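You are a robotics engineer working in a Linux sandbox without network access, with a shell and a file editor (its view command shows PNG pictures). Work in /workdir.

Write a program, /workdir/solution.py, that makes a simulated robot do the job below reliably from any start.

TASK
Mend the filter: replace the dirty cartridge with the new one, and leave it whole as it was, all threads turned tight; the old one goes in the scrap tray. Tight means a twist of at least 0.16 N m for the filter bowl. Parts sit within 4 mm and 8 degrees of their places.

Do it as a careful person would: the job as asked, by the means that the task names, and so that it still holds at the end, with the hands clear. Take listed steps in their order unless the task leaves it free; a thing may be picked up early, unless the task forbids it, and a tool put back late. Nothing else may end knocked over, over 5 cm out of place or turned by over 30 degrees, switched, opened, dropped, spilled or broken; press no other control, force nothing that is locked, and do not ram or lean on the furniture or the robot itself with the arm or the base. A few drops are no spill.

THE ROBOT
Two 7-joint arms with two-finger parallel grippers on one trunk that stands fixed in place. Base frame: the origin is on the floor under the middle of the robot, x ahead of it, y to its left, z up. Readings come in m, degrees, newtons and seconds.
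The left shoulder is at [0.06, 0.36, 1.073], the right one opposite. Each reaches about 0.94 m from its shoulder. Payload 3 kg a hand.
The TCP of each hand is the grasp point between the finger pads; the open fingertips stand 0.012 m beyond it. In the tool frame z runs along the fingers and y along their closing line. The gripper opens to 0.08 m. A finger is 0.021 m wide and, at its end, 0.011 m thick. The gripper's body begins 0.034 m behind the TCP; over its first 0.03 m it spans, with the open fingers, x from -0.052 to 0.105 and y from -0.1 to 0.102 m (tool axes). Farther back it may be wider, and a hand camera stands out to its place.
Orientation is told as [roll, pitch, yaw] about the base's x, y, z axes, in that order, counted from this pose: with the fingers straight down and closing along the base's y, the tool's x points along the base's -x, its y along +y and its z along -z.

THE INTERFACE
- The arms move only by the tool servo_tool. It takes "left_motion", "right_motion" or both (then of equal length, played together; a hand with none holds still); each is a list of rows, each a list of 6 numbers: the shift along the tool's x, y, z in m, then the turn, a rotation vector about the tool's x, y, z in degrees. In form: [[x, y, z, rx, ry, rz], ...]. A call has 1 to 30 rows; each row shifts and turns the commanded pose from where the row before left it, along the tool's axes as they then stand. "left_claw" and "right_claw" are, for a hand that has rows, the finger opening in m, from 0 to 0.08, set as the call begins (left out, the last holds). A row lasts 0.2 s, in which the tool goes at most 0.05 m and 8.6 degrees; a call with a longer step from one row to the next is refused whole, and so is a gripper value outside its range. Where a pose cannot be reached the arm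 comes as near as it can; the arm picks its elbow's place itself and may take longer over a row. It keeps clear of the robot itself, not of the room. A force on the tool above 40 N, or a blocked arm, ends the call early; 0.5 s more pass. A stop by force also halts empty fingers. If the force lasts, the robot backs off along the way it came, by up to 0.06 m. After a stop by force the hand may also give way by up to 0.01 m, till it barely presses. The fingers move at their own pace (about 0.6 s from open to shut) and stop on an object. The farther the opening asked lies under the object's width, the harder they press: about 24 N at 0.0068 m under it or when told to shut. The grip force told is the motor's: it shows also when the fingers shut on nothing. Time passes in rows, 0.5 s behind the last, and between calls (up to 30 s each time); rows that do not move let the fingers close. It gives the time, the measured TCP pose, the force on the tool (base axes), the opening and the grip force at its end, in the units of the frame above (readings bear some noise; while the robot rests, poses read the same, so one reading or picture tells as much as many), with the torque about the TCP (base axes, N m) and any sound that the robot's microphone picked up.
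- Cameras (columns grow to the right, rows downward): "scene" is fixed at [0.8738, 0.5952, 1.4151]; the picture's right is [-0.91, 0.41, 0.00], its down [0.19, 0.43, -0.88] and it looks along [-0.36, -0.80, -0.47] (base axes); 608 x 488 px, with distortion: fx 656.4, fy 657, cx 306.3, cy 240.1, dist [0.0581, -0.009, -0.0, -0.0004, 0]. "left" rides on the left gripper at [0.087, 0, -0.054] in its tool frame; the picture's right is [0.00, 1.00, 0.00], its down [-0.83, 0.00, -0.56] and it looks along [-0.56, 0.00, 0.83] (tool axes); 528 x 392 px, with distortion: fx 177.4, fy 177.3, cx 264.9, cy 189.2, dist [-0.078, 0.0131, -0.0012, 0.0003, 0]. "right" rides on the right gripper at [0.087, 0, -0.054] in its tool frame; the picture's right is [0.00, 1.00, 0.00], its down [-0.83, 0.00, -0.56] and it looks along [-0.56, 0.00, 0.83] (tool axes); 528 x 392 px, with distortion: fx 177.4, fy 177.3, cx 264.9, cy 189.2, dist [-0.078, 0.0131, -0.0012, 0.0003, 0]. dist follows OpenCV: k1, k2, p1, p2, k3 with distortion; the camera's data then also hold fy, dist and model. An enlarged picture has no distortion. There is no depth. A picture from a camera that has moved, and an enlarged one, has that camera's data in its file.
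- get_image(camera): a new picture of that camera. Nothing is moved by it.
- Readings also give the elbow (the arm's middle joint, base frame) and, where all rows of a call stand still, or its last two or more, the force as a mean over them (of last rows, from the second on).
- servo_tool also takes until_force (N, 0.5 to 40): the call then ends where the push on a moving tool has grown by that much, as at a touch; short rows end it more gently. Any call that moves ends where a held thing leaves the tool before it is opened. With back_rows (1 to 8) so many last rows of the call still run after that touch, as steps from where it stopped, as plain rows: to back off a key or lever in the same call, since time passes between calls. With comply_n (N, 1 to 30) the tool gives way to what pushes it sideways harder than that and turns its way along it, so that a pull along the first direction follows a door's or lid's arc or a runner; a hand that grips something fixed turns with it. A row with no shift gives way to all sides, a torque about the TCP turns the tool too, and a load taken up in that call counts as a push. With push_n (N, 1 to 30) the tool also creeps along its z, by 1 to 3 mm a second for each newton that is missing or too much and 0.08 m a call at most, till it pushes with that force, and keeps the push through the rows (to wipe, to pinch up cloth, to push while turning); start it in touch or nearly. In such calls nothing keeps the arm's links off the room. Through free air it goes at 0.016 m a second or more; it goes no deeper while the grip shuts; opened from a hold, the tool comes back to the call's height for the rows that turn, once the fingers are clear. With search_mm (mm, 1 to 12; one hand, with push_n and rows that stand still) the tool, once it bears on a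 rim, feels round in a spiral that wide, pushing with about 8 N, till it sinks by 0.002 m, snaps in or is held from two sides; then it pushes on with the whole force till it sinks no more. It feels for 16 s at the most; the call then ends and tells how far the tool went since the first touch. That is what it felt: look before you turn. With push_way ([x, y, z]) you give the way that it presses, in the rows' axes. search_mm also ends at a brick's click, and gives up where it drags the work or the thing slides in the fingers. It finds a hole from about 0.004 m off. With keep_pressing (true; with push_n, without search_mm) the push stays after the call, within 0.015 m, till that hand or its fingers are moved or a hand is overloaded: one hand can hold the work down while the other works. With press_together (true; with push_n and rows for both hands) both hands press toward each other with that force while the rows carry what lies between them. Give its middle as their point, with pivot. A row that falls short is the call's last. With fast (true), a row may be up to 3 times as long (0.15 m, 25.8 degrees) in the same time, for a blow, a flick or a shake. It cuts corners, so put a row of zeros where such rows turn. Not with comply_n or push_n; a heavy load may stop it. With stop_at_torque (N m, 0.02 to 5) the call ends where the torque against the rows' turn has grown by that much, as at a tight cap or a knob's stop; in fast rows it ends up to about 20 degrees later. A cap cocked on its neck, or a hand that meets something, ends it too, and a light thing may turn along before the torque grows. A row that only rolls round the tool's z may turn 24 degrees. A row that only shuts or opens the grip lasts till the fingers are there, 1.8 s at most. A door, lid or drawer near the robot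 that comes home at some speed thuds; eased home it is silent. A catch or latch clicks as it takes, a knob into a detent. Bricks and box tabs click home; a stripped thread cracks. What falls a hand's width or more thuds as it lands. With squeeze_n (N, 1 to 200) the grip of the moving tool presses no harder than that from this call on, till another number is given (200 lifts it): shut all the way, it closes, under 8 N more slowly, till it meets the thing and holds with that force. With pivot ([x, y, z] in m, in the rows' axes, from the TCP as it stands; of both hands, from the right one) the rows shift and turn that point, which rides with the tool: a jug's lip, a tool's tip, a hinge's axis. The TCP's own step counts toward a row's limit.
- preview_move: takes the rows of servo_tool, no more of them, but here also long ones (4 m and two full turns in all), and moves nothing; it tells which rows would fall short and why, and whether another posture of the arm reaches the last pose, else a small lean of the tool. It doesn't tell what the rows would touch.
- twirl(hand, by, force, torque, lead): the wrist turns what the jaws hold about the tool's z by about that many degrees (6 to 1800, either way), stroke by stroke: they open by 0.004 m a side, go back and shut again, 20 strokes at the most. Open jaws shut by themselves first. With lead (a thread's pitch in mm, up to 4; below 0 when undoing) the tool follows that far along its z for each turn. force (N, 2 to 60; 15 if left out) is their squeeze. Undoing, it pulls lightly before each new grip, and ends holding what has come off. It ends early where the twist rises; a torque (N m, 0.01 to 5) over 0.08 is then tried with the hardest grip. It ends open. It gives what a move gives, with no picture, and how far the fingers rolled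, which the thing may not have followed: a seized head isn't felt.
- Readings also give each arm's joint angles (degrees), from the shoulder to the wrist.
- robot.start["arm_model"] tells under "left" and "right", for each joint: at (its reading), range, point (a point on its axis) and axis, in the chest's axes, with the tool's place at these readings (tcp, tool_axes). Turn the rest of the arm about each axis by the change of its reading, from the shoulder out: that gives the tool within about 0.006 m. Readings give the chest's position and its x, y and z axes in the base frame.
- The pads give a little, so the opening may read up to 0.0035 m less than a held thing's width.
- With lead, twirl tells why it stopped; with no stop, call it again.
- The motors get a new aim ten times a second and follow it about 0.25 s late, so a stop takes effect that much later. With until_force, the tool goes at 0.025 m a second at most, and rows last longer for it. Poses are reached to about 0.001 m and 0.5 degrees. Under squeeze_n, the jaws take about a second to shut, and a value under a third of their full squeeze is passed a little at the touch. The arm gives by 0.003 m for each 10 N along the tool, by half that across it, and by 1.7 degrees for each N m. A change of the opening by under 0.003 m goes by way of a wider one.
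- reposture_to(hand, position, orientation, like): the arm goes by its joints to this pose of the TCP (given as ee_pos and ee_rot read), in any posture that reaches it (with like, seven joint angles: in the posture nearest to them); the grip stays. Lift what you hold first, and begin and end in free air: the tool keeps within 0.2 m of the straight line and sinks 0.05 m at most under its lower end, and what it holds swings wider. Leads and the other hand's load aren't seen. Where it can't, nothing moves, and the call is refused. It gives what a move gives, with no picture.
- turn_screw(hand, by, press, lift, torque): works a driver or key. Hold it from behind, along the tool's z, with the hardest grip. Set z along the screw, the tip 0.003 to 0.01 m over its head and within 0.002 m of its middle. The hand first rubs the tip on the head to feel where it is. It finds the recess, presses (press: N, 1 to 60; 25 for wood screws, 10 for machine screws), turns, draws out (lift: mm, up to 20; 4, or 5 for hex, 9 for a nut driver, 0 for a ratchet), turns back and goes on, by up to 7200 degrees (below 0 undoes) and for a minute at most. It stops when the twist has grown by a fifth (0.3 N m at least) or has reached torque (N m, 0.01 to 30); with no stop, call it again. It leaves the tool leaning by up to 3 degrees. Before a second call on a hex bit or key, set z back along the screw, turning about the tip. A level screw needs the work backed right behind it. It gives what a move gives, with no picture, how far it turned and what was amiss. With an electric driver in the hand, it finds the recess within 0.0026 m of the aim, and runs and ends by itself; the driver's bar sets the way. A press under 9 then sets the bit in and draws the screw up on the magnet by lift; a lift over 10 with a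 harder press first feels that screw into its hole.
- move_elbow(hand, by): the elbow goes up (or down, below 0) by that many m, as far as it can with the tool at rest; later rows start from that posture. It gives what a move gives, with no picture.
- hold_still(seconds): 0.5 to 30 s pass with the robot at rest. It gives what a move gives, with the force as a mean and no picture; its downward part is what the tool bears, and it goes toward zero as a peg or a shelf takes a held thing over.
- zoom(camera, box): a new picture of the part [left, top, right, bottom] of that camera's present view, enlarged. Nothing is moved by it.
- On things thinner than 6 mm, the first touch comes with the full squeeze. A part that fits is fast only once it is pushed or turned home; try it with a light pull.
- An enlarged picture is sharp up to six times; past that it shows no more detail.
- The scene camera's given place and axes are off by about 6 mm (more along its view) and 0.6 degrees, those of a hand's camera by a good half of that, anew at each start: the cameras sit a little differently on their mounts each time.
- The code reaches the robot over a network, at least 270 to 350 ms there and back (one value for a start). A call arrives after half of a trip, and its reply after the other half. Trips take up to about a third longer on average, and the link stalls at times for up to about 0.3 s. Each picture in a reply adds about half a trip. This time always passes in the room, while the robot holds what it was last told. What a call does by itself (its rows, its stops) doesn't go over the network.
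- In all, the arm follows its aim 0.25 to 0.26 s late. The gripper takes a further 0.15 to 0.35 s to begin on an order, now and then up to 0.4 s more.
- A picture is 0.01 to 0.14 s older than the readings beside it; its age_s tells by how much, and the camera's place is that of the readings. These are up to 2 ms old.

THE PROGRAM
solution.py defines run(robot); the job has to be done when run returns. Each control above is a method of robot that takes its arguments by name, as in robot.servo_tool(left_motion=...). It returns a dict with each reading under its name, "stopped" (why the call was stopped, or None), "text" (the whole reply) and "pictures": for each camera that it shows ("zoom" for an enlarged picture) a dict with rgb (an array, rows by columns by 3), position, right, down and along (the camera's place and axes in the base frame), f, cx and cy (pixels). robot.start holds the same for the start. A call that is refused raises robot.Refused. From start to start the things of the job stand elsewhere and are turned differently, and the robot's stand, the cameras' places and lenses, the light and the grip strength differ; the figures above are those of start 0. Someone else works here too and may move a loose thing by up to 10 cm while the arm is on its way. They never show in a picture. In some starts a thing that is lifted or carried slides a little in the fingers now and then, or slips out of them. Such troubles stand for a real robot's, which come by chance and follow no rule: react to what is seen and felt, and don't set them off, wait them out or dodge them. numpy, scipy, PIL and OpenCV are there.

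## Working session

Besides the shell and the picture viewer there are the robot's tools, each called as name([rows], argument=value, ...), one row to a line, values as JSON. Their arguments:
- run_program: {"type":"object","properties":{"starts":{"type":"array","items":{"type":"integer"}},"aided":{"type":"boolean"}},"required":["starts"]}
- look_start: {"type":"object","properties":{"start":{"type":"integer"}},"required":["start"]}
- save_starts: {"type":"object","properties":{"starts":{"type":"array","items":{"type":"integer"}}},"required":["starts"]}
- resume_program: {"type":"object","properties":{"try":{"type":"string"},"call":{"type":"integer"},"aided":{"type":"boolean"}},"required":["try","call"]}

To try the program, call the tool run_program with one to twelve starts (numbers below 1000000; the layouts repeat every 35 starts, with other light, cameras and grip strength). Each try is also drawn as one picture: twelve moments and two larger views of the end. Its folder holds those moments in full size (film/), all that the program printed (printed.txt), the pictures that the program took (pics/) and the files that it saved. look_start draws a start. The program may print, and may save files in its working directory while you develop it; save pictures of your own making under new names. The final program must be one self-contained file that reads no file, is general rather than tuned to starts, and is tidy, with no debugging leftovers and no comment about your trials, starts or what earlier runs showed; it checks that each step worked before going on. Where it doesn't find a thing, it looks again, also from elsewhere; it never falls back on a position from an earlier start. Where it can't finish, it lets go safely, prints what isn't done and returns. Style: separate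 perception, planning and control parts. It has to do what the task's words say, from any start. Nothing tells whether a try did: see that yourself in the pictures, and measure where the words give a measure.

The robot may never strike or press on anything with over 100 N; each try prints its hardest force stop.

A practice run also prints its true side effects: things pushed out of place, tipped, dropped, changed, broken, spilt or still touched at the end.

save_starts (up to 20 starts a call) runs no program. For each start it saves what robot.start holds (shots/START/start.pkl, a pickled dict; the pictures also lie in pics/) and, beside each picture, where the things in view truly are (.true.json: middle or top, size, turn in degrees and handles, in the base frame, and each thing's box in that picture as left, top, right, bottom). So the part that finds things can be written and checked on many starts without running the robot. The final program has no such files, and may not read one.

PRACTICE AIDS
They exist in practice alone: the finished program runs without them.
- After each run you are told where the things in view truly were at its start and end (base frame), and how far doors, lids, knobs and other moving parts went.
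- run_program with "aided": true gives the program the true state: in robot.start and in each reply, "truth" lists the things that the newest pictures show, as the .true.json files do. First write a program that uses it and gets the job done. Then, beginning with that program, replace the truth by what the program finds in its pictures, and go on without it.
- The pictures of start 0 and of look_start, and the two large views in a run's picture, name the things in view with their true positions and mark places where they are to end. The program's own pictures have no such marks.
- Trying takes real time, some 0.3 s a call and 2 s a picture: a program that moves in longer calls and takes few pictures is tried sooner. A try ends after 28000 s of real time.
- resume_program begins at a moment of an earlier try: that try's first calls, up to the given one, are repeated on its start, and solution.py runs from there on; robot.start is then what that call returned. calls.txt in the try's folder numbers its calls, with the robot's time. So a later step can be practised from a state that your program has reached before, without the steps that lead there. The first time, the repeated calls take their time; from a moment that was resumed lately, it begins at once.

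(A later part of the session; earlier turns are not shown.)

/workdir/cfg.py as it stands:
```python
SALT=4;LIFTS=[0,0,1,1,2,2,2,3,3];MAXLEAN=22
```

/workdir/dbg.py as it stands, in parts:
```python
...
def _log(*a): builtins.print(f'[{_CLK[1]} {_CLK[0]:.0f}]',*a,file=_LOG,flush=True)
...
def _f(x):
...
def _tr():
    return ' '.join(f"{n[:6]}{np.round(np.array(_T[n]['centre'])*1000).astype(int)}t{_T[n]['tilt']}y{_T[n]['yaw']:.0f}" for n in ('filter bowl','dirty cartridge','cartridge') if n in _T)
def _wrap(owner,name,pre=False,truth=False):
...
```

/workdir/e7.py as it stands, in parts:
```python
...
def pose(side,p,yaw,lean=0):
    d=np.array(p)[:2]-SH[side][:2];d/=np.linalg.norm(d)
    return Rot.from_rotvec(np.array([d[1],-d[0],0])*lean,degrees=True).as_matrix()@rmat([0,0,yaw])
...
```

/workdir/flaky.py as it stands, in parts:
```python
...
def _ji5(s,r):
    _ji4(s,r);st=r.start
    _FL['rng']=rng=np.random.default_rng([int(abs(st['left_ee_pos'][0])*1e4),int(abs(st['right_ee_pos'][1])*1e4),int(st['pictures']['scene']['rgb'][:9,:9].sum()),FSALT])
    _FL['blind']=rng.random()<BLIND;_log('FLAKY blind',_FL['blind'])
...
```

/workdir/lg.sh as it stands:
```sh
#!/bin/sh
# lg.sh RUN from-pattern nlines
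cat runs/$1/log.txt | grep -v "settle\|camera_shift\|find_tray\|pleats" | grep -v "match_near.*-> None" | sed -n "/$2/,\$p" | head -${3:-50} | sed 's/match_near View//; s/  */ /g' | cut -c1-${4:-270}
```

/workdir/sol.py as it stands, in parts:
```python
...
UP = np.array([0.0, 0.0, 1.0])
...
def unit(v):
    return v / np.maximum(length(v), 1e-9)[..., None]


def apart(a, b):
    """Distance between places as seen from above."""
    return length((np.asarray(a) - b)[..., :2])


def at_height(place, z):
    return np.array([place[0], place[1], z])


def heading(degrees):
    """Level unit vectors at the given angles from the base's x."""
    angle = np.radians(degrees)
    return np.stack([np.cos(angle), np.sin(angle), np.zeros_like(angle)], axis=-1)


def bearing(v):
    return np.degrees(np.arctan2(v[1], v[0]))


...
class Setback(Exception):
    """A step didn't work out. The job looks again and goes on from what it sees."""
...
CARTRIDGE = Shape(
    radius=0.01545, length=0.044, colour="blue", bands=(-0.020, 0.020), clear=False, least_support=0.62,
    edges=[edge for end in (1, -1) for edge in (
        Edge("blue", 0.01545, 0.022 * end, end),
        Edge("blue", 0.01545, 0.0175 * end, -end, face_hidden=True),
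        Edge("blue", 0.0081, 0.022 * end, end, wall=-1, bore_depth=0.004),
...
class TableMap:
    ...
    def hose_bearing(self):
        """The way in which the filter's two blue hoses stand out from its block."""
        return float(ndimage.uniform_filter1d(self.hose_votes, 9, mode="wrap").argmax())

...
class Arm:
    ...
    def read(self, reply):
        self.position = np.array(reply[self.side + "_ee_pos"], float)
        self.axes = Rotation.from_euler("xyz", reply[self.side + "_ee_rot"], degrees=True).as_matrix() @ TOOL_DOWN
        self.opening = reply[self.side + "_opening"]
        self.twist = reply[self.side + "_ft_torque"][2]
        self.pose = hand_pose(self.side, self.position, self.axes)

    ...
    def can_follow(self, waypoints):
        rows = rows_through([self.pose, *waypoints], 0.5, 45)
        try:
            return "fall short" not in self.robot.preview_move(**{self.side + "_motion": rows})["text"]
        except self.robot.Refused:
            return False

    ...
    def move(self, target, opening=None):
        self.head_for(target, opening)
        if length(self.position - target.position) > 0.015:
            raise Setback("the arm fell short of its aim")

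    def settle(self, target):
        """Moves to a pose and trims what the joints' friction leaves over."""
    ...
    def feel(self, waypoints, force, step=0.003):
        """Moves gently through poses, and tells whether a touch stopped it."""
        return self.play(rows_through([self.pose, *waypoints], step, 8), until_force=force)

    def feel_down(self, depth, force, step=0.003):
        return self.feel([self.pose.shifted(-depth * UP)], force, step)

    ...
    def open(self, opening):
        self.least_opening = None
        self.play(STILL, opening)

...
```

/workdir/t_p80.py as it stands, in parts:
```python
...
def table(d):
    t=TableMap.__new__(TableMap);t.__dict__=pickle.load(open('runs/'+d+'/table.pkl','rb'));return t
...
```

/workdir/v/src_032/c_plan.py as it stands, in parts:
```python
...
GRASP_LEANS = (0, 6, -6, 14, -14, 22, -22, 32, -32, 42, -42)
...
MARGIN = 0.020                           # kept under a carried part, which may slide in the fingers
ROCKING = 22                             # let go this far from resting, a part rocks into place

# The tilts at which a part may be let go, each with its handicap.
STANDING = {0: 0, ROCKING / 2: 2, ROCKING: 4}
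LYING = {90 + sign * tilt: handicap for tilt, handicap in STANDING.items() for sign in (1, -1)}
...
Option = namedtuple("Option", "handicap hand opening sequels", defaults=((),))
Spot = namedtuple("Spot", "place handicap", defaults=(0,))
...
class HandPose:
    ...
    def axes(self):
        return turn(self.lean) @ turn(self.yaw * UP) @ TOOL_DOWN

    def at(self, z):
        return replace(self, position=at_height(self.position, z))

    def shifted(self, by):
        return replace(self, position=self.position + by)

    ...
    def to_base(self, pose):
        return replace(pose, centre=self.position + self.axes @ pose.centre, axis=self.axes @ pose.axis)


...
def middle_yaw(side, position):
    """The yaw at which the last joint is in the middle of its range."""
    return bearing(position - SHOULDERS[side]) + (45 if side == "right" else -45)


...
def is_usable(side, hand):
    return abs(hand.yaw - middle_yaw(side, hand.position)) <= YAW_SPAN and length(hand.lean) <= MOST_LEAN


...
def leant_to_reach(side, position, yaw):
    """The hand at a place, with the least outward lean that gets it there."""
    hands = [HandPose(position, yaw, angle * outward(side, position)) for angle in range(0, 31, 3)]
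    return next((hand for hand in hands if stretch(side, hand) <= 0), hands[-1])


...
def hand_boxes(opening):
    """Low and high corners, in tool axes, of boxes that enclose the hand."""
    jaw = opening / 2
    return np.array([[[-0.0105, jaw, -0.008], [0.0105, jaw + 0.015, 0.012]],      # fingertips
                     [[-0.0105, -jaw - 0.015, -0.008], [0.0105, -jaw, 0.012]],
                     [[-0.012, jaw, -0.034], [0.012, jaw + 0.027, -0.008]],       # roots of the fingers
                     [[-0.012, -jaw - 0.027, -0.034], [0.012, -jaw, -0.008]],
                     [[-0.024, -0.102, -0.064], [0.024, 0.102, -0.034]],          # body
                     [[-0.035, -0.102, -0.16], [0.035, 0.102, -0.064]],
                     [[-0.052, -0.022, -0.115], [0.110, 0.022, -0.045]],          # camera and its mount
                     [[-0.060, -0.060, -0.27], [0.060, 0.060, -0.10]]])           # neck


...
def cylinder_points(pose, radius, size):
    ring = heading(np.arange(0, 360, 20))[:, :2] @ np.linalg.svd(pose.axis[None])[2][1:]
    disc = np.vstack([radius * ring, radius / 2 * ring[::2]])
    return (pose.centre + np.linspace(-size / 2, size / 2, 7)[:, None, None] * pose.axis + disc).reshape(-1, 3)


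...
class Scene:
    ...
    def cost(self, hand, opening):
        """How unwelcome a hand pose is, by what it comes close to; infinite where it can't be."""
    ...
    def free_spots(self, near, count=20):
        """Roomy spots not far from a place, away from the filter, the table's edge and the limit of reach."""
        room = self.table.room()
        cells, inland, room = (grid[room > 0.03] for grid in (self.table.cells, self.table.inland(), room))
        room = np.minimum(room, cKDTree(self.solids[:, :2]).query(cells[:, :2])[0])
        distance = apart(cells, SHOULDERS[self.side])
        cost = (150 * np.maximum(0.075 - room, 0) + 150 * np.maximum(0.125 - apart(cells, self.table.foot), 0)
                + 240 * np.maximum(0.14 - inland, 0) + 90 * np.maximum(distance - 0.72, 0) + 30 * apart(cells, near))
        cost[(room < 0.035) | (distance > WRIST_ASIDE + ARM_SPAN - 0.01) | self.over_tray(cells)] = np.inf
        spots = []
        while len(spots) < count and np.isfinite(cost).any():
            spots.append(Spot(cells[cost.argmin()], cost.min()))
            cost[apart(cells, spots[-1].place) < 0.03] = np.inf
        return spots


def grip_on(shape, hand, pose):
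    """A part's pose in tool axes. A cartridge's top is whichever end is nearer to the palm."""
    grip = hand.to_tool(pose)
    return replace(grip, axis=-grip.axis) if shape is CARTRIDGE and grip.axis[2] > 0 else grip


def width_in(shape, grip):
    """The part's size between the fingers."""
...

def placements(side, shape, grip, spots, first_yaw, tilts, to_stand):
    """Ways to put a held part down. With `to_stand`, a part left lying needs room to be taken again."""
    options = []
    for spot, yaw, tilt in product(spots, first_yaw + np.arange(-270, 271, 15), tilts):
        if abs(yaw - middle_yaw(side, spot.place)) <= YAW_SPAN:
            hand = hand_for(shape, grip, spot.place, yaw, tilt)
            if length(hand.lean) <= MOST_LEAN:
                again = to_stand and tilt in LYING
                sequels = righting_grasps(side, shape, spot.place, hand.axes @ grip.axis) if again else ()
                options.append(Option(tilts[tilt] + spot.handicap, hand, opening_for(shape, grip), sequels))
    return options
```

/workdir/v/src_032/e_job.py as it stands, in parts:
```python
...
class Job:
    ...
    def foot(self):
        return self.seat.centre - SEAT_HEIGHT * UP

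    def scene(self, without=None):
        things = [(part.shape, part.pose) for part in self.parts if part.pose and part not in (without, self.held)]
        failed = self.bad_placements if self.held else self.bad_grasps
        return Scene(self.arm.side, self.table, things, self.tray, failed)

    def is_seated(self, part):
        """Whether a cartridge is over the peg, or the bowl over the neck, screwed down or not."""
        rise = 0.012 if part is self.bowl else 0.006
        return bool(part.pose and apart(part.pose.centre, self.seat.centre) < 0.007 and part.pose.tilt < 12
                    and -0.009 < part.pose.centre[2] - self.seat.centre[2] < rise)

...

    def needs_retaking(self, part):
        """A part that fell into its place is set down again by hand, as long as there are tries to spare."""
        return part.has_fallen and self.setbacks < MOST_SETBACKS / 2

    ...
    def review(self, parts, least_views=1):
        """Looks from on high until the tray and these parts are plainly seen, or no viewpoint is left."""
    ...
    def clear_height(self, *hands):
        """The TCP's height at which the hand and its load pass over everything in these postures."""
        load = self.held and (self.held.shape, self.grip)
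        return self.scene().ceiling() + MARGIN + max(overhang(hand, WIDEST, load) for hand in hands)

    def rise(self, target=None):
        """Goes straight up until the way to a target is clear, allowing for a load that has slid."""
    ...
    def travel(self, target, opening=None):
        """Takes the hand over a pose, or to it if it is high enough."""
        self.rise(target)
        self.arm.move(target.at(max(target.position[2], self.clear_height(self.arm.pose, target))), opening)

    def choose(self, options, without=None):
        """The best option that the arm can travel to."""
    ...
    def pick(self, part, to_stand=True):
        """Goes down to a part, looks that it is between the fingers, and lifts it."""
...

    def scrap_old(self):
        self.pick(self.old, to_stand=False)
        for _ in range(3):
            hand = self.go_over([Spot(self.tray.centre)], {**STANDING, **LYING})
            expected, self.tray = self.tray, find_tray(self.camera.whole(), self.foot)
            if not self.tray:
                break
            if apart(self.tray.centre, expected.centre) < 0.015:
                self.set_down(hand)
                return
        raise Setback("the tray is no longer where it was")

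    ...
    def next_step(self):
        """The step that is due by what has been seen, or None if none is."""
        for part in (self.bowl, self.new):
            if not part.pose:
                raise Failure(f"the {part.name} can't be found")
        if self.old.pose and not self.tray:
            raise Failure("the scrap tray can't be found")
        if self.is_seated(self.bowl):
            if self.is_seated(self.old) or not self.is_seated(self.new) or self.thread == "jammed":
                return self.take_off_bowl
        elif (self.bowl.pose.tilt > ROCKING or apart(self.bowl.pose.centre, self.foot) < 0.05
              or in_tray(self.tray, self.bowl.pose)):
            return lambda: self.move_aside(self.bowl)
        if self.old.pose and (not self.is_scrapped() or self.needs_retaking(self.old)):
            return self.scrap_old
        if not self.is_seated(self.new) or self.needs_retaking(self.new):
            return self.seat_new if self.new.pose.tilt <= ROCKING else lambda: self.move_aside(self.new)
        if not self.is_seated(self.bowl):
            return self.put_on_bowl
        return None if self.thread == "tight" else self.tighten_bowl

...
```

View /workdir/runs/039_start157/film.png

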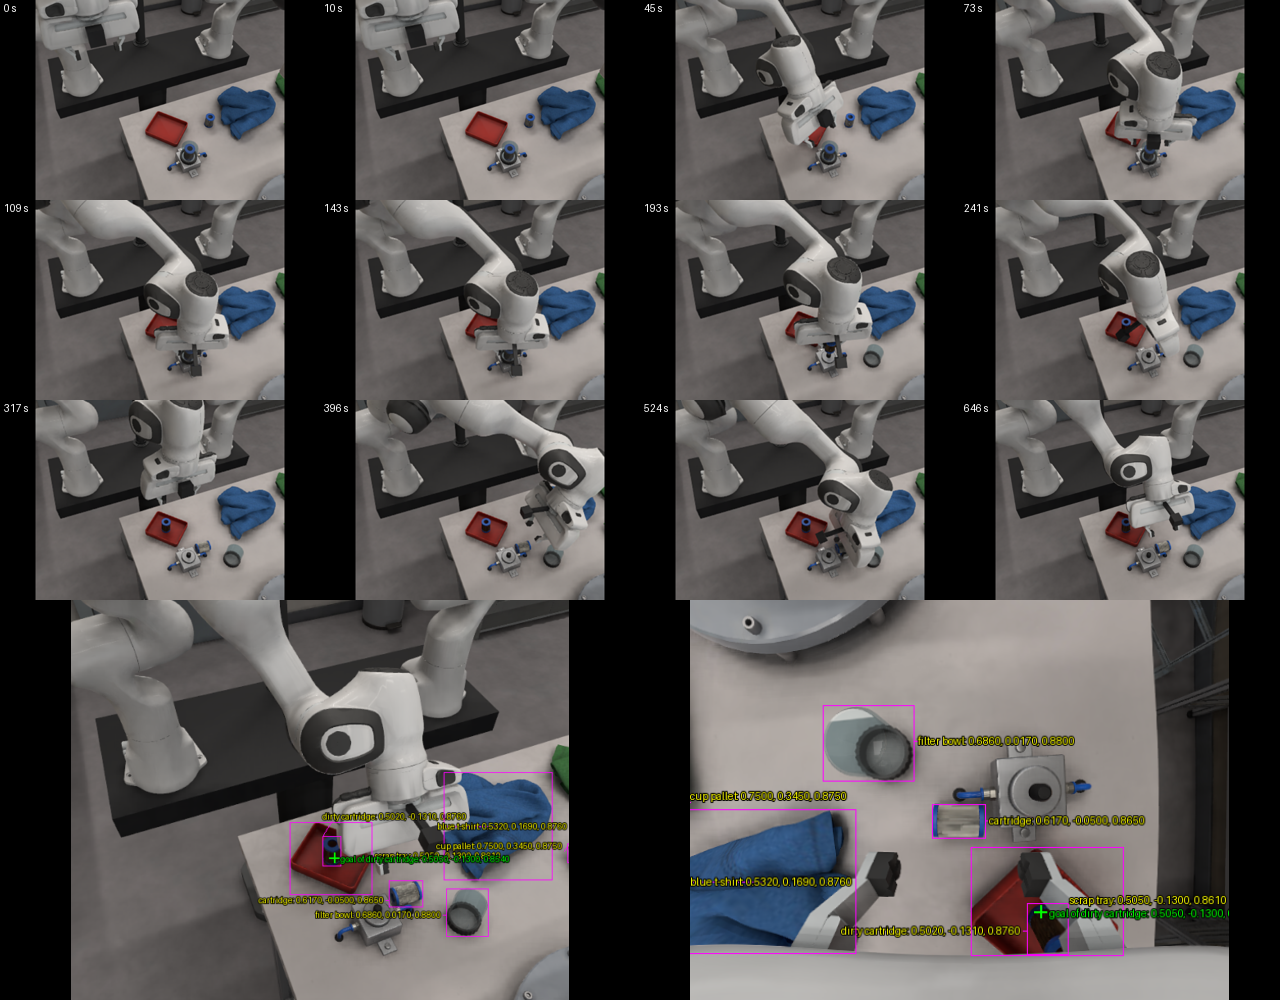

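```bash
cd /workdir; ./lg.sh 039_start157 DROP 400 400 | grep -v "TEXT\|>> review\|>> make_safe\|match_near\|move_aside\|search" | sed 's/filter\[[^]]*\]t0y-[0-9]* dirty \[[^]]*\]t0y-[0-9]*//' | cut -c1-230 | head -60; ./lg.sh 039_start157 DROP 400 400 | grep -o "cartri\[[^]]*\]t[0-9]*y[-0-9]*" | uniq
```

```text
[109 237] DROP new cartridge H([619. -89.2 966.4] yaw 90 lean [13.1 -1.5]) 0.8004426553092356
[111 241] PRINT Setback: dropped on purpose.
[117 248] BOWL P([685.2 17. 879.5] tilt 0.8 hd 149 s 0.89) [0.014 0.014 0.014] -> P([685.8 16.8 878.4] tilt 0.5 hd 23 s 0.99)  cartri[619 -50 865]t90y-6 
[118 248] CART P([ 502.4 -131.6 875.6] tilt 0.6 hd 155 s 1.00) [0.014 0.014 0.014] -> P([ 501.7 -131.8 875.9] tilt 0.2 hd 43 s 0.99)  cartri[619 -50 865]t90y-6 
[125 248] CART P([616. -49.2 865. ] tilt 90.0 hd -90 s 0.91) [0.006 0.006 0.006] -> P([617.8 -50.4 864.9] tilt 89.3 hd 84 s 0.95)  cartri[619 -50 865]t90y-6 
[126 248] choose [..706] -> O(4.8 H([617. -58.4 872.4] yaw 84 lean [21.9 -2.3]) 0.049) 
[128 291] CART P([617.8 -50.4 864.9] tilt 89.3 hd 84 s 0.95) [0.016 0.016 0.016] -> P([619.8 -48.5 863.7] tilt 90.0 hd 84 s 0.77)  cartri[619 -50 865]t90y-6 
[130 299] feel [H([617.6 -69.5 903.6] yaw 84 lean [21.9 -2.3]),H([619. -56.4 871.2] yaw 84 lean [21.9 -2.3])] -> False H([620.2 -55.6 871.7] yaw 84 lean [21.8 -2.4]) op 0.049
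[133 309] PRINT Setback: the fingers didn't close on the part.
[139 317] BOWL P([685.8 16.8 878.4] tilt 0.5 hd 23 s 0.99) [0.014 0.014 0.014] -> P([685.4 16.2 879. ] tilt 0.7 hd 18 s 0.99)  cartri[617 -50 865]t90y-4 
[140 317] CART P([ 501.7 -131.8 875.9] tilt 0.2 hd 43 s 0.99) [0.014 0.014 0.014] -> P([ 501.9 -132.1 875.6] tilt 0.2 hd 20 s 0.99)  cartri[617 -50 865]t90y-4 
[141 317] CART P([619.8 -48.5 863.7] tilt 90.0 hd 84 s 0.77) [0.014 0.014 0.014] -> P([616.4 -51.3 864.4] tilt 89.3 hd 86 s 0.92)  cartri[617 -50 865]t90y-4 
[142 317] choose [..706] -> O(22.4 H([616.8 -45.4 868.3] yaw 86 lean [-14. 0.9]) 0.049) 
[144 331] CART P([616.4 -51.3 864.4] tilt 89.3 hd 86 s 0.92) [0.016 0.016 0.016] -> P([617.7 -50.5 864.8] tilt 89.4 hd 86 s 0.90)  cartri[617 -50 865]t90y-4 
[148 341] feel [H([618.6 -36.1 902.6] yaw 86 lean [-14. 0.9]),H([618.1 -44.6 868.7] yaw 86 lean [-14. 0.9])] -> True H([618.2 -39.7 883.4] yaw 86 lean [-13.8 0.3]) op 0.0492
[148 341] PRINT Setback: the hand met something on its way down.
[154 348] BOWL P([685.4 16.2 879. ] tilt 0.7 hd 18 s 0.99) [0.014 0.014 0.014] -> P([685.6 16.2 879.2] tilt 0.6 hd 28 s 0.99)  cartri[617 -50 865]t90y-4 
[155 348] CART P([ 501.9 -132.1 875.6] tilt 0.2 hd 20 s 0.99) [0.014 0.014 0.014] -> P([ 501.8 -132. 876.1] tilt 0.2 hd 31 s 0.99)  cartri[617 -50 865]t90y-4 
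[156 348] CART P([617.7 -50.5 864.8] tilt 89.4 hd 86 s 0.90) [0.014 0.014 0.014] -> P([616.1 -51.4 864.9] tilt 89.2 hd 86 s 0.91)  cartri[617 -50 865]t90y-4 
[157 348] choose [..706] -> O(4.8 H([615.5 -59.4 872.3] yaw 86 lean [21.9 -1.6]) 0.049) 
[159 363] CART P([616.1 -51.4 864.9] tilt 89.2 hd 86 s 0.91) [0.016 0.016 0.016] -> P([617.9 -50.2 863.4] tilt 89.8 hd -94 s 0.76)  cartri[617 -50 865]t90y-4 
[164 374] feel [H([616.4 -71.3 903.3] yaw 86 lean [21.9 -1.6]),H([617.3 -58.2 870.8] yaw 86 lean [21.9 -1.6])] -> True H([616.8 -64.8 885.9] yaw 86 lean [22.1 -1.5]) op 0.0491
[164 374] PRINT Setback: the hand met something on its way down.
[170 380] BOWL P([685.6 16.2 879.2] tilt 0.6 hd 28 s 0.99) [0.014 0.014 0.014] -> P([686.6 16.5 878.8] tilt 0.5 hd 23 s 0.99)  cartri[617 -50 865]t90y-4 
[171 380] CART P([ 501.8 -132. 876.1] tilt 0.2 hd 31 s 0.99) [0.014 0.014 0.014] -> P([ 502.5 -131.8 875.8] tilt 0.2 hd 38 s 1.00)  cartri[617 -50 865]t90y-4 
[172 380] CART P([617.9 -50.2 863.4] tilt 89.8 hd -94 s 0.76) [0.014 0.014 0.014] -> P([617. -51.1 864.5] tilt 89.4 hd 86 s 0.94)  cartri[617 -50 865]t90y-4 
[173 380] choose [..706] -> O(4.8 H([617.7 -41.9 871.3] yaw 86 lean [-31.9 2.3]) 0.049) 
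[175 396] CART P([617. -51.1 864.5] tilt 89.4 hd 86 s 0.94) [0.016 0.016 0.016] -> P([617.9 -51.1 864.4] tilt 88.5 hd 86 s 1.00)  cartri[617 -50 865]t90y-4 
[177 402] feel [H([619.9 -23.4 900.9] yaw 86 lean [-31.9 2.3]),H([618.6 -41.9 871.2] yaw 86 lean [-31.9 2.3])] -> True H([620.2 -25.9 897.1] yaw 86 lean [-31.4 2.2]) op 0.0492
[177 402] PRINT Setback: the hand met something on its way down.
[183 409] BOWL P([686.6 16.5 878.8] tilt 0.5 hd 23 s 0.99) [0.014 0.014 0.014] -> P([685.5 16.1 879.1] tilt 0.5 hd 25 s 0.99)  cartri[617 -50 865]t90y-4 
[184 409] CART P([ 502.5 -131.8 875.8] tilt 0.2 hd 38 s 1.00) [0.014 0.014 0.014] -> P([ 501.4 -132.2 876.2] tilt 0.2 hd 26 s 0.99)  cartri[617 -50 865]t90y-4 
[185 409] CART P([617.9 -51.1 864.4] tilt 88.5 hd 86 s 1.00) [0.014 0.014 0.014] -> P([615.9 -51.5 864.9] tilt 89.1 hd 86 s 0.94)  cartri[617 -50 865]t90y-4 
[186 409] choose [..706] -> O(30.8 H([614. -51.4 872.6] yaw -4 lean [ -1. -14.]) 0.062) 
[188 422] CART P([615.9 -51.5 864.9] tilt 89.1 hd 86 s 0.94) [0.016 0.016 0.016] -> P([617.4 -50.5 865.1] tilt 89.9 hd 86 s 1.00)  cartri[617 -50 865]t90y-4 
[193 432] feel [H([607. -49.8 906.8] yaw -4 lean [ -1. -14.]),H([615.4 -50.4 872.8] yaw -4 lean [ -1. -14.])] -> True H([609.5 -50.3 891.7] yaw -4 lean [ -0.9 -14. ]) op 0.0619
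[193 432] PRINT Setback: the hand met something on its way down.
[199 437] BOWL P([685.5 16.1 879.1] tilt 0.5 hd 25 s 0.99) [0.014 0.014 0.014] -> P([686.1 16.2 877.7] tilt 0.4 hd 24 s 1.00)  cartri[617 -50 865]t90y-4 
[200 437] CART P([ 501.4 -132.2 876.2] tilt 0.2 hd 26 s 0.99) [0.014 0.014 0.014] -> P([ 501.8 -132.1 874.8] tilt 0.2 hd 15 s 0.99)  cartri[617 -50 865]t90y-4 
[201 437] CART P([617.4 -50.5 865.1] tilt 89.9 hd 86 s 1.00) [0.014 0.014 0.014] -> P([616.2 -51.5 863.9] tilt 89.2 hd 86 s 0.92)  cartri[617 -50 865]t90y-4 
[202 437] choose [..706] -> O(30.8 H([614.3 -51.4 871.6] yaw 176 lean [ -1. -14.]) 0.062) 
[204 454] CART P([616.2 -51.5 863.9] tilt 89.2 hd 86 s 0.92) [0.016 0.016 0.016] -> P([617.2 -49.7 864.7] tilt 89.7 hd -94 s 1.00)  cartri[617 -50 865]t90y-4 
[206 461] feel [H([606.8 -48.9 906.4] yaw 176 lean [ -1. -14.]),H([615.2 -49.5 872.5] yaw 176 lean [ -1. -14.])] -> True H([610.9 -47.4 892.1] yaw 176 lean [ -0.9 -14.3]) op 0.062
[206 461] PRINT Setback: the hand met something on its way down.
[212 469] BOWL P([686.1 16.2 877.7] tilt 0.4 hd 24 s 1.00) [0.014 0.014 0.014] -> P([686.1 16.2 879.1] tilt 0.5 hd 26 s 1.00)  cartri[617 -50 865]t90y-4 
[213 469] CART P([ 501.8 -132.1 874.8] tilt 0.2 hd 15 s 0.99) [0.014 0.014 0.014] -> P([ 501.8 -132.2 876.5] tilt 0.2 hd 38 s 1.00)  cartri[617 -50 865]t90y-4 
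[214 469] CART P([617.2 -49.7 864.7] tilt 89.7 hd -94 s 1.00) [0.014 0.014 0.014] -> P([616.2 -51.5 865.3] tilt 89.2 hd 86 s 0.90)  cartri[617 -50 865]t90y-4 
[215 469] choose [..706] -> O(4.8 H([615.6 -59.5 872.7] yaw 86 lean [21.9 -1.5]) 0.049) 
[217 484] CART P([616.2 -51.5 865.3] tilt 89.2 hd 86 s 0.90) [0.016 0.016 0.016] -> P([617.7 -49.6 864.2] tilt 89.8 hd -94 s 0.77)  cartri[617 -50 865]t90y-4 
[219 492] PRINT Setback: stopped in row 15 (right hand): the force on the tool passed its limit at 40 N (the readings are from after the stop); the commanded pose is now the measured one.
[225 499] BOWL P([686.1 16.2 879.1] tilt 0.5 hd 26 s 1.00) [0.014 0.014 0.014] -> P([685.8 16.2 879.2] tilt 0.7 hd 18 s 1.00)  cartri[617 -50 865]t90y-4 
[226 499] CART P([ 501.8 -132.2 876.5] tilt 0.2 hd 38 s 1.00) [0.014 0.014 0.014] -> P([ 501.7 -132. 876.2] tilt 0.3 hd 28 s 1.00)  cartri[617 -50 865]t90y-4 
[227 499] CART P([617.7 -49.6 864.2] tilt 89.8 hd -94 s 0.77) [0.014 0.014 0.014] -> P([616.6 -51.1 864.4] tilt 89.0 hd 86 s 0.92)  cartri[617 -50 865]t90y-4 
[228 499] choose [..706] -> O(29.2 H([615.8 -62.1 868.2] yaw 86 lean [-14. 0.9]) 0.049) 
[230 513] CART P([616.6 -51.1 864.4] tilt 89.0 hd 86 s 0.92) [0.016 0.016 0.016] -> P([617.9 -50.4 864.4] tilt 89.4 hd 86 s 0.99)  cartri[617 -50 865]t90y-4 
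[234 524] feel [H([617.7 -53. 902.2] yaw 86 lean [-14. 0.9]),H([617.2 -61.4 868.2] yaw 86 lean [-14. 0.9])] -> True H([619.3 -59.4 877.5] yaw 86 lean [-14.2 0.8]) op 0.0493
[234 524] PRINT Setback: the hand met something on its way down.
[240 531] BOWL P([685.8 16.2 879.2] tilt 0.7 hd 18 s 1.00) [0.014 0.014 0.014] -> P([686.1 16.6 878.2] tilt 0.5 hd 21 s 1.00)  cartri[617 -50 865]t90y-4 
[241 531] CART P([ 501.7 -132. 876.2] tilt 0.3 hd 28 s 1.00) [0.014 0.014 0.014] -> P([ 501.8 -131.7 875.8] tilt 0.2 hd 42 s 1.00)  cartri[617 -50 865]t90y-4 
[242 531] CART P([617.9 -50.4 864.4] tilt 89.4 hd 86 s 0.99) [0.014 0.014 0.014] -> P([616.2 -51.1 864.4] tilt 89.2 hd 86 s 0.90)  cartri[617 -50 865]t90y-4 
cartri[619 -50 865]t90y-6
cartri[623 -51 869]t94y-9
cartri[617 -50 865]t90y-4
```

View /workdir/runs/039_start162/film.png

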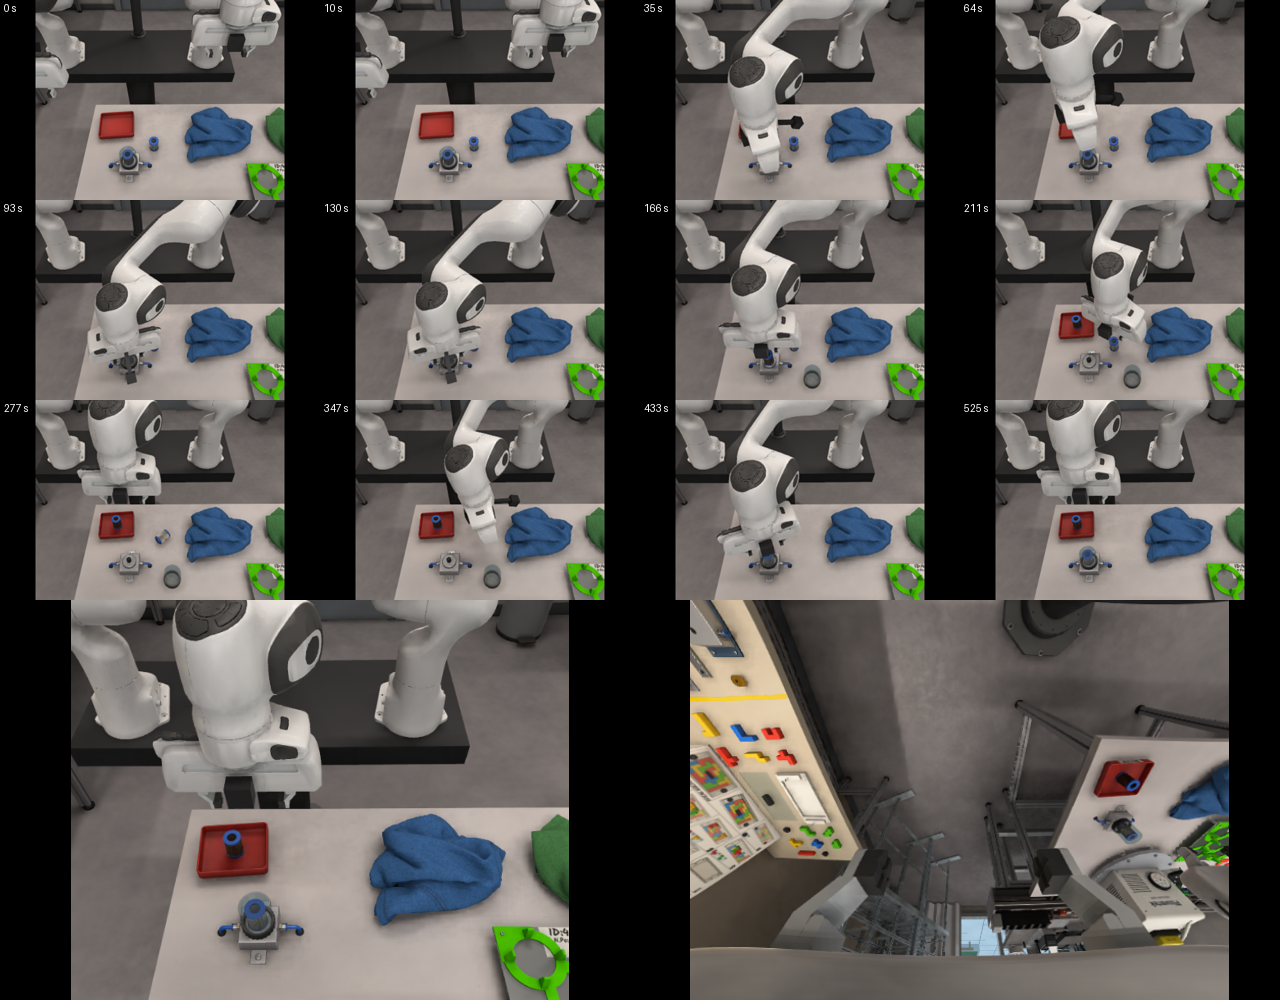

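```bash
cd /workdir; cp -r src v/src_034; python - <<'EOF'
import re
p='src/c_plan.py'; s=open(p).read()
s=s.replace('''ROCKING = 22                             # let go this far from resting, a part rocks into place
''','''ROCKING = 22                             # let go this far from resting, a part rocks into place
FINGERTIP = 0.012                        # how far the fingers reach beyond the TCP
DRAG = 0.030                             # of a cornered part; one that rolls follows by half of that
''')
s=s.replace('''            cost[apart(cells, spots[-1].place) < 0.03] = np.inf
        return spots
''','''            cost[apart(cells, spots[-1].place) < 0.03] = np.inf
        return spots

    def way_out(self, shape, pose):
        """The level direction in which a part gains most room."""
        ways = heading(np.arange(0, 360, 15))
        shifts = np.multiply.outer(np.linspace(0.2, 1, 5) * DRAG, ways)
        paths = cylinder_points(pose, shape.radius, shape.length)[:, None, None] + shifts
        room = cKDTree(np.vstack([self.solids, self.clutter])[:, :2]).query(paths[..., :2])[0]
        return ways[np.sum(1 / (room + 0.002), axis=(0, 1)).argmin()]
''')
s=s.replace('''def placements(side,''','''def presses(side, shape, pose, way):
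    """Ways to set the shut fingertips on a lying part so that they stay on it while it is drawn a way."""
    rolling = way - (way @ pose.axis) * pose.axis
    place = pose.centre + (shape.radius + FINGERTIP) * UP - DRAG / 4 * rolling
    hands = [leant_to_reach(side, place, middle_yaw(side, place) + yaw) for yaw in range(-120, 121, 15)]
    return [Option(0, hand, 0.0, (hand.shifted(DRAG * way),)) for hand in hands]


def placements(side,''')
s=s.replace("[0.0105, jaw + 0.015, 0.012]],      # fingertips","[0.0105, jaw + 0.015, FINGERTIP]],  # fingertips").replace("[0.0105, -jaw, 0.012]]","[0.0105, -jaw, FINGERTIP]]")
open(p,'w').write(s)
p='src/e_job.py'; s=open(p).read()
s=s.replace('''    def needs_retaking(self, part):''','''    def is_cornered(self, part):
        """Whether a part lies on its side where the fingers have failed to get round it."""
        return bool(part.pose and abs(part.pose.axis[2]) < 0.5
                    and sum(apart(hand.position, part.pose.centre) < 0.03 for hand in self.bad_grasps) >= 2)

    def needs_retaking(self, part):''')
s=s.replace('''    def scrap_old(self):''','''    def draw_out(self, part):
        """Draws a cornered part into the open under the shut fingertips, and looks where it has got to."""
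        self.bad_grasps.clear()
        way = self.scene(without=part).way_out(part.shape, part.pose)
        hand = self.choose(presses(self.arm.side, part.shape, part.pose, way), without=part).hand
        self.travel(hand, 0.0)
        self.arm.settle(hand.shifted(0.02 * UP))
        if self.arm.feel_down(0.025, force=3):
            pressed = self.arm.pose.shifted(-0.0015 * UP)
            self.arm.feel([pressed, pressed.shifted(DRAG * way)], force=12)
        self.review([part])

    def scrap_old(self):''')
s=s.replace('''        if self.is_seated(self.bowl):
            if self.is_seated(self.old)''','''        for part in self.parts:
            if self.is_cornered(part):
                return lambda: self.draw_out(part)
        if self.is_seated(self.bowl):
            if self.is_seated(self.old)''')
open(p,'w').write(s)
EOF
diff -r v/src_034 src | grep -c '^[<>]'
cat > corner.py <<'EOF'

# ---------------- practice harness: lay the new cartridge into a corner of the filter
_wrap(Job,'draw_out',True,True);_wrap(Scene,'way_out')
_sn=Job.seat_new
def _push(s,way,half,far):
    s.review([s.new]);p=s.new.pose
    start=at_height(p.centre-way*(half+0.018),s.foot[2]+0.012+0.010)
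    opts=[Option(0,leant_to_reach(s.arm.side,start,y),0.0) for y in bearing(way)+np.arange(-360,361,90)]
    opts=[replace_opt(o,way,far) for o in opts if is_usable(s.arm.side,o.hand)]
    h=s.choose(opts).hand
    s.travel(h,0.0)
    if not s.arm.feel([h],5): s.arm.feel([h.shifted(way*far)],4,0.002);s.arm.move(s.arm.pose.shifted(-0.004*way))
    s.rise()
def replace_opt(o,way,far): return o._replace(sequels=(o.hand.shifted(way*far*0.6),))
def _seat_new(s):
    global GRASP_LEANS
    if getattr(s,'_staged',0): return _sn(s)
    st=s.robot.start;rng=np.random.default_rng([int(abs(st['left_ee_pos'][0])*1e4),int(abs(st['right_ee_pos'][1])*1e4),SALT])
    keep=GRASP_LEANS;GRASP_LEANS=(42,-42)
    try: s.pick(s.new)
    finally: GRASP_LEANS=keep
    s._staged=1
    kind=int(rng.choice(KINDS));hb=heading(np.array(s.table.hose_bearing()));sc=s.scene();cands=[]
    for sa,sb in product((1,-1),(1,-1)):
        a=hb*sa;b=np.cross(UP,hb)*sb
        if kind==0: place,axis,pushes=s.foot+0.066*a+0.040*b,a,[(-b,0.0155),(-a,0.022)]
        elif kind==1: place,axis,pushes=s.foot+0.062*a+0.042*b,b,[(-a,0.0155),(-b,0.022)]
        else:
            t=s.tray;place=t.centre+sa*(t.half[0]-0.028)*t.axes[0]+sb*(t.half[1]-0.024)*t.axes[1];axis=t.axes[0];pushes=[]
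        for lift in (0.004,0.010,0.016,0.024,0.032):
            for o in placements(s.arm.side,CARTRIDGE,s.grip,[Spot(place+lift*UP)],s.arm.pose.yaw,{90:0,84:1,78:2},False):
                if abs(unit((o.hand.axes@s.grip.axis)*[1,1,0])@axis)>0.985:
                    c=sc.cost(o.hand,0.045)+o.handicap+300*lift+rng.uniform(0,3)+(20 if kind<2 and apart(place,s.bowl.pose.centre)<0.06 else 0)
                    if np.isfinite(c): cands.append((c,len(cands),o,pushes))
    for c,_,o,pushes in sorted(cands)[:20]:
        h=s.clear_height(s.arm.pose,o.hand)
        if s.arm.can_follow([s.arm.pose.at(h),o.hand.at(h),o.hand]): break
    _log('DROP kind',kind,round(c,1),_f(o))
    s.travel(o.hand);s.arm.feel([o.hand],4)
    s.new.pose=s.arm.pose.to_base(s.grip);s.held=None;s.arm.open(0.045);s.rise()
    for way,half in pushes[:int(rng.choice([1,2,2]))]: _push(s,way,half,0.05)
    _log('STAGED',_tr())
    raise Setback('cornered on purpose')
Job.seat_new=_seat_new
EOF
echo 'SALT=1;KINDS=[0,0,1,1,2]' > cfg.py; ./mk.sh dbg.py cfg.py corner.py
```

```text
42
```

run_program(starts=[157,163,164,165], aided=true)

```text
start 157: the program ran to its end; ended at 760 s after 386 calls; force stops 0; side effects: none; picture: runs/040_start157/film.png
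truly, at the start (base frame, m): cartridge middle [0.537, 0.019, 0.872], turned 42.0 degrees; filter bowl middle [0.64, -0.115, 0.91], turned -90.0 degrees; dirty cartridge middle [0.64, -0.115, 0.91], turned -90.0 degrees; scrap top [0.505, -0.13, 0.854], turned -138.0 degrees; blue t-shirt middle [0.532, 0.169, 0.876]; cup pallet middle [0.75, 0.345, 0.875], turned -90.0 degrees; scrap tray middle [0.505, -0.13, 0.861], turned -138.0 degrees; suction tool middle [1.025, 0.342, 0.91], turned -152.0 degrees
truly, at the end (base frame, m): cartridge middle [0.641, -0.115, 0.91], turned -5.0 degrees; filter bowl middle [0.64, -0.115, 0.91], turned -60.0 degrees; dirty cartridge middle [0.504, -0.131, 0.876], turned -89.0 degrees; scrap top [0.505, -0.13, 0.854], turned -138.0 degrees; scrap tray middle [0.505, -0.13, 0.861], turned -138.0 degrees; blue t-shirt middle [0.534, 0.169, 0.875]
Setback: cornered on purpose.
Setback: the hand met something on its way down.
Setback: the hand met something on its way down.
Setback: the hand met something on its way down.
Setback: the hand met something on its way down.
Setback: the hand met something on its way down.
Setback: the hand met something on its way down.
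The filter is mended.

start 163: the program ran to its end; ended at 656 s after 284 calls; force stops 0; side effects: none; picture: runs/040_start163/film.png
truly, at the start (base frame, m): cartridge middle [0.647, 0.13, 0.872], turned -32.0 degrees; filter bowl middle [0.69, -0.015, 0.91], turned -90.0 degrees; dirty cartridge middle [0.69, -0.015, 0.91], turned -90.0 degrees; scrap top [0.563, -0.018, 0.854], turned -57.0 degrees; blue t-shirt middle [0.582, 0.269, 0.876]; scrap tray middle [0.563, -0.018, 0.861], turned -57.0 degrees; cup pallet middle [0.8, 0.445, 0.875], turned -90.0 degrees
truly, at the end (base frame, m): cartridge middle [0.69, -0.014, 0.91], turned 121.0 degrees; filter bowl middle [0.69, -0.015, 0.91], turned -63.0 degrees; dirty cartridge middle [0.561, -0.015, 0.876], turned -93.0 degrees; scrap top [0.562, -0.017, 0.854], turned -57.0 degrees; scrap tray middle [0.562, -0.017, 0.861], turned -57.0 degrees; blue t-shirt middle [0.582, 0.269, 0.876]
Setback: no pose of the hand fits there.
The filter is mended.

start 164: the program ran to its end; ended at 602 s after 294 calls; force stops 0; side effects: none; picture: runs/040_start164/film.png
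truly, at the start (base frame, m): cartridge middle [0.652, 0.045, 0.872], turned -138.0 degrees; filter bowl middle [0.69, -0.065, 0.91], turned -90.0 degrees; dirty cartridge middle [0.69, -0.065, 0.91], turned -90.0 degrees; scrap top [0.526, -0.128, 0.854], turned -95.0 degrees; blue t-shirt middle [0.582, 0.219, 0.876]; scrap tray middle [0.526, -0.128, 0.861], turned -95.0 degrees; cup pallet middle [0.8, 0.395, 0.875], turned -90.0 degrees
truly, at the end (base frame, m): cartridge middle [0.691, -0.065, 0.91], turned -20.0 degrees; filter bowl middle [0.69, -0.065, 0.91], turned -46.0 degrees; dirty cartridge middle [0.526, -0.127, 0.876], turned -90.0 degrees; scrap top [0.526, -0.128, 0.854], turned -95.0 degrees; scrap tray middle [0.526, -0.128, 0.861], turned -95.0 degrees; blue t-shirt middle [0.582, 0.219, 0.876]
Setback: cornered on purpose.
The filter is mended.

start 165: the program ran to its end; ended at 599 s after 281 calls; force stops 0; side effects: none; picture: runs/040_start165/film.png
truly, at the start (base frame, m): cartridge middle [0.602, 0.145, 0.872], turned 152.0 degrees; filter bowl middle [0.74, -0.015, 0.91], turned -90.0 degrees; dirty cartridge middle [0.74, -0.015, 0.91], turned -90.0 degrees; scrap top [0.641, -0.026, 0.856], turned 87.0 degrees; blue t-shirt middle [0.632, 0.269, 0.876]; scrap tray middle [0.641, -0.026, 0.863], turned 87.0 degrees; cup pallet middle [0.85, 0.445, 0.875], turned -90.0 degrees
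truly, at the end (base frame, m): cartridge middle [0.74, -0.015, 0.91], turned 74.0 degrees; filter bowl middle [0.74, -0.015, 0.91], turned -112.0 degrees; dirty cartridge middle [0.639, -0.026, 0.878], turned -90.0 degrees; scrap top [0.641, -0.026, 0.856], turned 87.0 degrees; scrap tray middle [0.641, -0.026, 0.863], turned 87.0 degrees; blue t-shirt middle [0.634, 0.269, 0.875]
Setback: cornered on purpose.
Setback: the new cartridge doesn't show where it was.
The filter is mended.
```

```bash
cd /workdir; cat > cl.sh <<'EOF'
#!/bin/sh
# cl.sh RUN : short log of the recovery
sed -n "/${2:-DROP}/,\$p" runs/$1/log.txt | grep "DROP\|STAGED\|PRINT\|choose\|way_out\| feel \|>> draw_out\|>> move_aside\|>> seat_new\|>> put_on" | sed 's/filter\[[^]]*\]t[0-9]*y[-0-9]* dirty \[[^]]*\]t[0-9]*y[-0-9]*//; s/  */ /g; s/feel \[.*\] -> /feel /; s/ op 0.*//; s/choose \[[^]]*\] -> O/choose/' | sed '/>> put_on/,$d' | cut -c1-170
EOF
chmod +x cl.sh; ./cl.sh 040_start157 STAGED; for s in 163 164 165; do echo; ./cl.sh 040_start$s | grep "DROP\|STAGED\|PRINT\|>>"; done
```

```text
[129 275] STAGED cartri[677 -52 865]t90y-1
[129 275] PRINT Setback: cornered on purpose.
[135 280] >> move_aside new cartridge cartri[677 -52 865]t90y-1
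[136 280] choose(4.8 H([675.8 -61. 871.5] yaw 89 lean [22. -0.2]) 0.049) 
[140 301] feel True H([676.7 -64.2 885.1] yaw 89 lean [21.9 -0.1])
[140 301] PRINT Setback: the hand met something on its way down.
[148 308] >> move_aside new cartridge cartri[677 -52 865]t90y-1
[149 308] choose(27.6 H([675.6 -39.3 872.8] yaw 89 lean [-6. 0.1]) 0.049) 
[153 330] feel True H([678.4 -38.2 879.5] yaw 89 lean [-5.9 -0. ])
[153 330] PRINT Setback: the hand met something on its way down.
[161 336] >> draw_out new cartridge cartri[677 -52 865]t90y-1
[161 336] way_out CART P([675.7 -53.2 863.9] tilt 89.6 hd 89 s 0.98) -> [1. 0. 0.] 
[162 336] choose(0.0 H([668.2 -53.1 891.4] yaw -3 lean [ 0. -0.]) 0.000) 
[166 353] feel [H([668.2 -53.5 887.6] yaw -3 lean [-0. -0.2])] 3 0.0030 -> True H([667. -53.2 891.2] yaw -3 lean [-0. -0.2])
[167 356] feel False H([696.6 -53.5 892.8] yaw -3 lean [-0. -0.3])
[172 360] >> move_aside new cartridge cartri[686 -52 865]t90y-1
[173 360] choose(4.8 H([685.7 -61. 871.4] yaw 90 lean [22. 0.1]) 0.049) 
[178 378] feel True H([686.1 -62.6 880.4] yaw 91 lean [22. 0.])
[178 378] PRINT Setback: the hand met something on its way down.
[186 385] >> move_aside new cartridge cartri[686 -52 865]t90y-1
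[187 385] choose(4.8 H([684.7 -61.3 871.7] yaw 90 lean [22. -0.2]) 0.049) 
[191 408] feel True H([685.6 -63.3 879.9] yaw 90 lean [22.2 0.1])
[191 408] PRINT Setback: the hand met something on its way down.
[199 415] >> draw_out new cartridge cartri[686 -52 865]t90y-1
[199 415] way_out CART P([684.8 -53. 864.2] tilt 89.5 hd 90 s 0.95) -> [1. 0. 0.] 
[200 415] choose(0.0 H([677.3 -52.9 891.7] yaw -4 lean [ 0. -0.]) 0.000) 
[206 432] feel [H([678. -52.2 887. ] yaw -3 lean [ 0.2 -0. ])] 3 0.0030 -> True H([677.9 -53. 891.1] yaw -3 lean [ 0.2 -0. ])
[207 436] feel False H([707.8 -52.3 892.7] yaw -3 lean [-0. -0.1])
[212 440] >> move_aside new cartridge cartri[705 -52 865]t90y179
[213 440] choose(4.8 H([703.3 -60.9 871.6] yaw 90 lean [22. -0.2]) 0.049) 
[218 456] feel True H([704.5 -62.5 879.6] yaw 89 lean [22. -0.1])
[218 456] PRINT Setback: the hand met something on its way down.
[226 463] >> move_aside new cartridge cartri[705 -52 865]t90y179
[227 463] choose(4.8 H([703.7 -60.8 870.9] yaw 90 lean [22. -0.2]) 0.049) 
[231 483] feel True H([704.1 -60.8 879.1] yaw 89 lean [21.8 -0.4])
[231 483] PRINT Setback: the hand met something on its way down.
[239 490] >> draw_out new cartridge cartri[705 -52 865]t90y179
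[239 490] way_out CART P([704. -52.8 863.9] tilt 89.0 hd 90 s 0.96) -> [ 0.9659 -0.2588 0. ] 
[240 490] choose(0.0 H([696.7 -52.8 891.3] yaw -4 lean [ 0. -0.]) 0.000) 
[243 503] feel [H([696.5 -52.3 887.4] yaw -5 lean [0.4 0.1])] 3 0.0030 -> True H([696.4 -52.1 891.2] yaw -5 lean [0.4 0.2])
[244 506] feel False H([725.5 -58. 892.4] yaw -4 lean [ 0.5 -0. ])
[249 510] >> move_aside new cartridge cartri[724 -56 865]t90y179
[250 510] choose(6.4 H([722.4 -53.5 867.9] yaw 90 lean [22. -0.1]) 0.049) 
[254 526] feel False H([726.8 -50.7 869. ] yaw 89 lean [22.1 -0.2])
[258 532] feel [H([724.9 -52.2 874.5] yaw 90 lean [22.1 -0.2])] 6 0.0020 -> False H([724.8 -52.3 875.1] yaw 90 lean [22.1 -0.2])
[261 534] choose(8.1 H([753.9 -62.5 873.7] yaw -61 lean [40.1 22.3]) 0.049) 
[266 550] feel [H([753.3 -62.3 863.2] yaw -61 lean [40.1 21.8])] 4 0.0030 -> True H([754. -62.9 872.7] yaw -61 lean [40. 21.8])
[270 554] >> seat_new cartri[758 -70 872]t0y-6
[271 554] choose(0.0 H([760.4 -73.9 875.9] yaw -44 lean [0. 0.]) 0.049) 
[274 560] choose(0.0 H([757.7 -70.6 876.9] yaw 0 lean [0. 0.]) 0.049) 
[281 575] feel False H([756.6 -71.1 876.8] yaw 0 lean [0. 0.])
[285 582] feel [H([757.9 -70.6 884.6] yaw -0 lean [0. 0.])] 6 0.0020 -> False H([758.1 -71.8 883.6] yaw -0 lean [0. 0.1])
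[289 584] choose(0.0 H([ 639.7 -115. 914.2] yaw -0 lean [ 0.1 -1. ]) 0.049) 
[297 601] feel [H([ 639.9 -115.4 902.3] yaw -0 lean [-0. -1.1])] 7 0.0020 -> True H([ 640.4 -115.2 914.6] yaw -0 lean [-0.1 -1.1])

[109 232] DROP kind 1 22.5 O(2.0 H([726.3 -77.1 903.9] yaw 0 lean [ -0.4 -35.8]) 0.049)
[146 361] PRINT Setback: no pose of the hand fits there.
[152 393] >> move_aside new cartridge cartri[ 823 -113 865]t90y89
[178 454] >> seat_new cartri[638 110 872]t0y120

[102 219] DROP kind 1 12.9 O(2.0 H([ 653.1 -127. 902.2] yaw 180 lean [ 0.1 35.5]) 0.049)
[117 261] STAGED cartri[ 653 -111 865]t90y-91
[117 261] PRINT Setback: cornered on purpose.
[123 266] >> move_aside new cartridge cartri[ 653 -111 865]t90y-91
[143 317] >> move_aside new cartridge cartri[711 62 865]t90y29
[166 361] >> move_aside new cartridge cartri[642 66 872]t180y-6
[195 411] >> seat_new cartri[646 55 872]t180y-21

[105 227] DROP kind 0 12.7 O(1.0 H([779.5 -86.1 900.3] yaw 90 lean [41.9 -0.3]) 0.049)
[123 274] STAGED cartri[758 -83 865]t90y-1
[123 274] PRINT Setback: cornered on purpose.
[135 278] >> move_aside new cartridge cartri[758 -83 865]t90y-1
[157 360] >> seat_new cartri[589 141 872]t0y75
[160 367] PRINT Setback: the new cartridge doesn't show where it was.
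[168 376] >> seat_new cartri[589 141 872]t0y75
```

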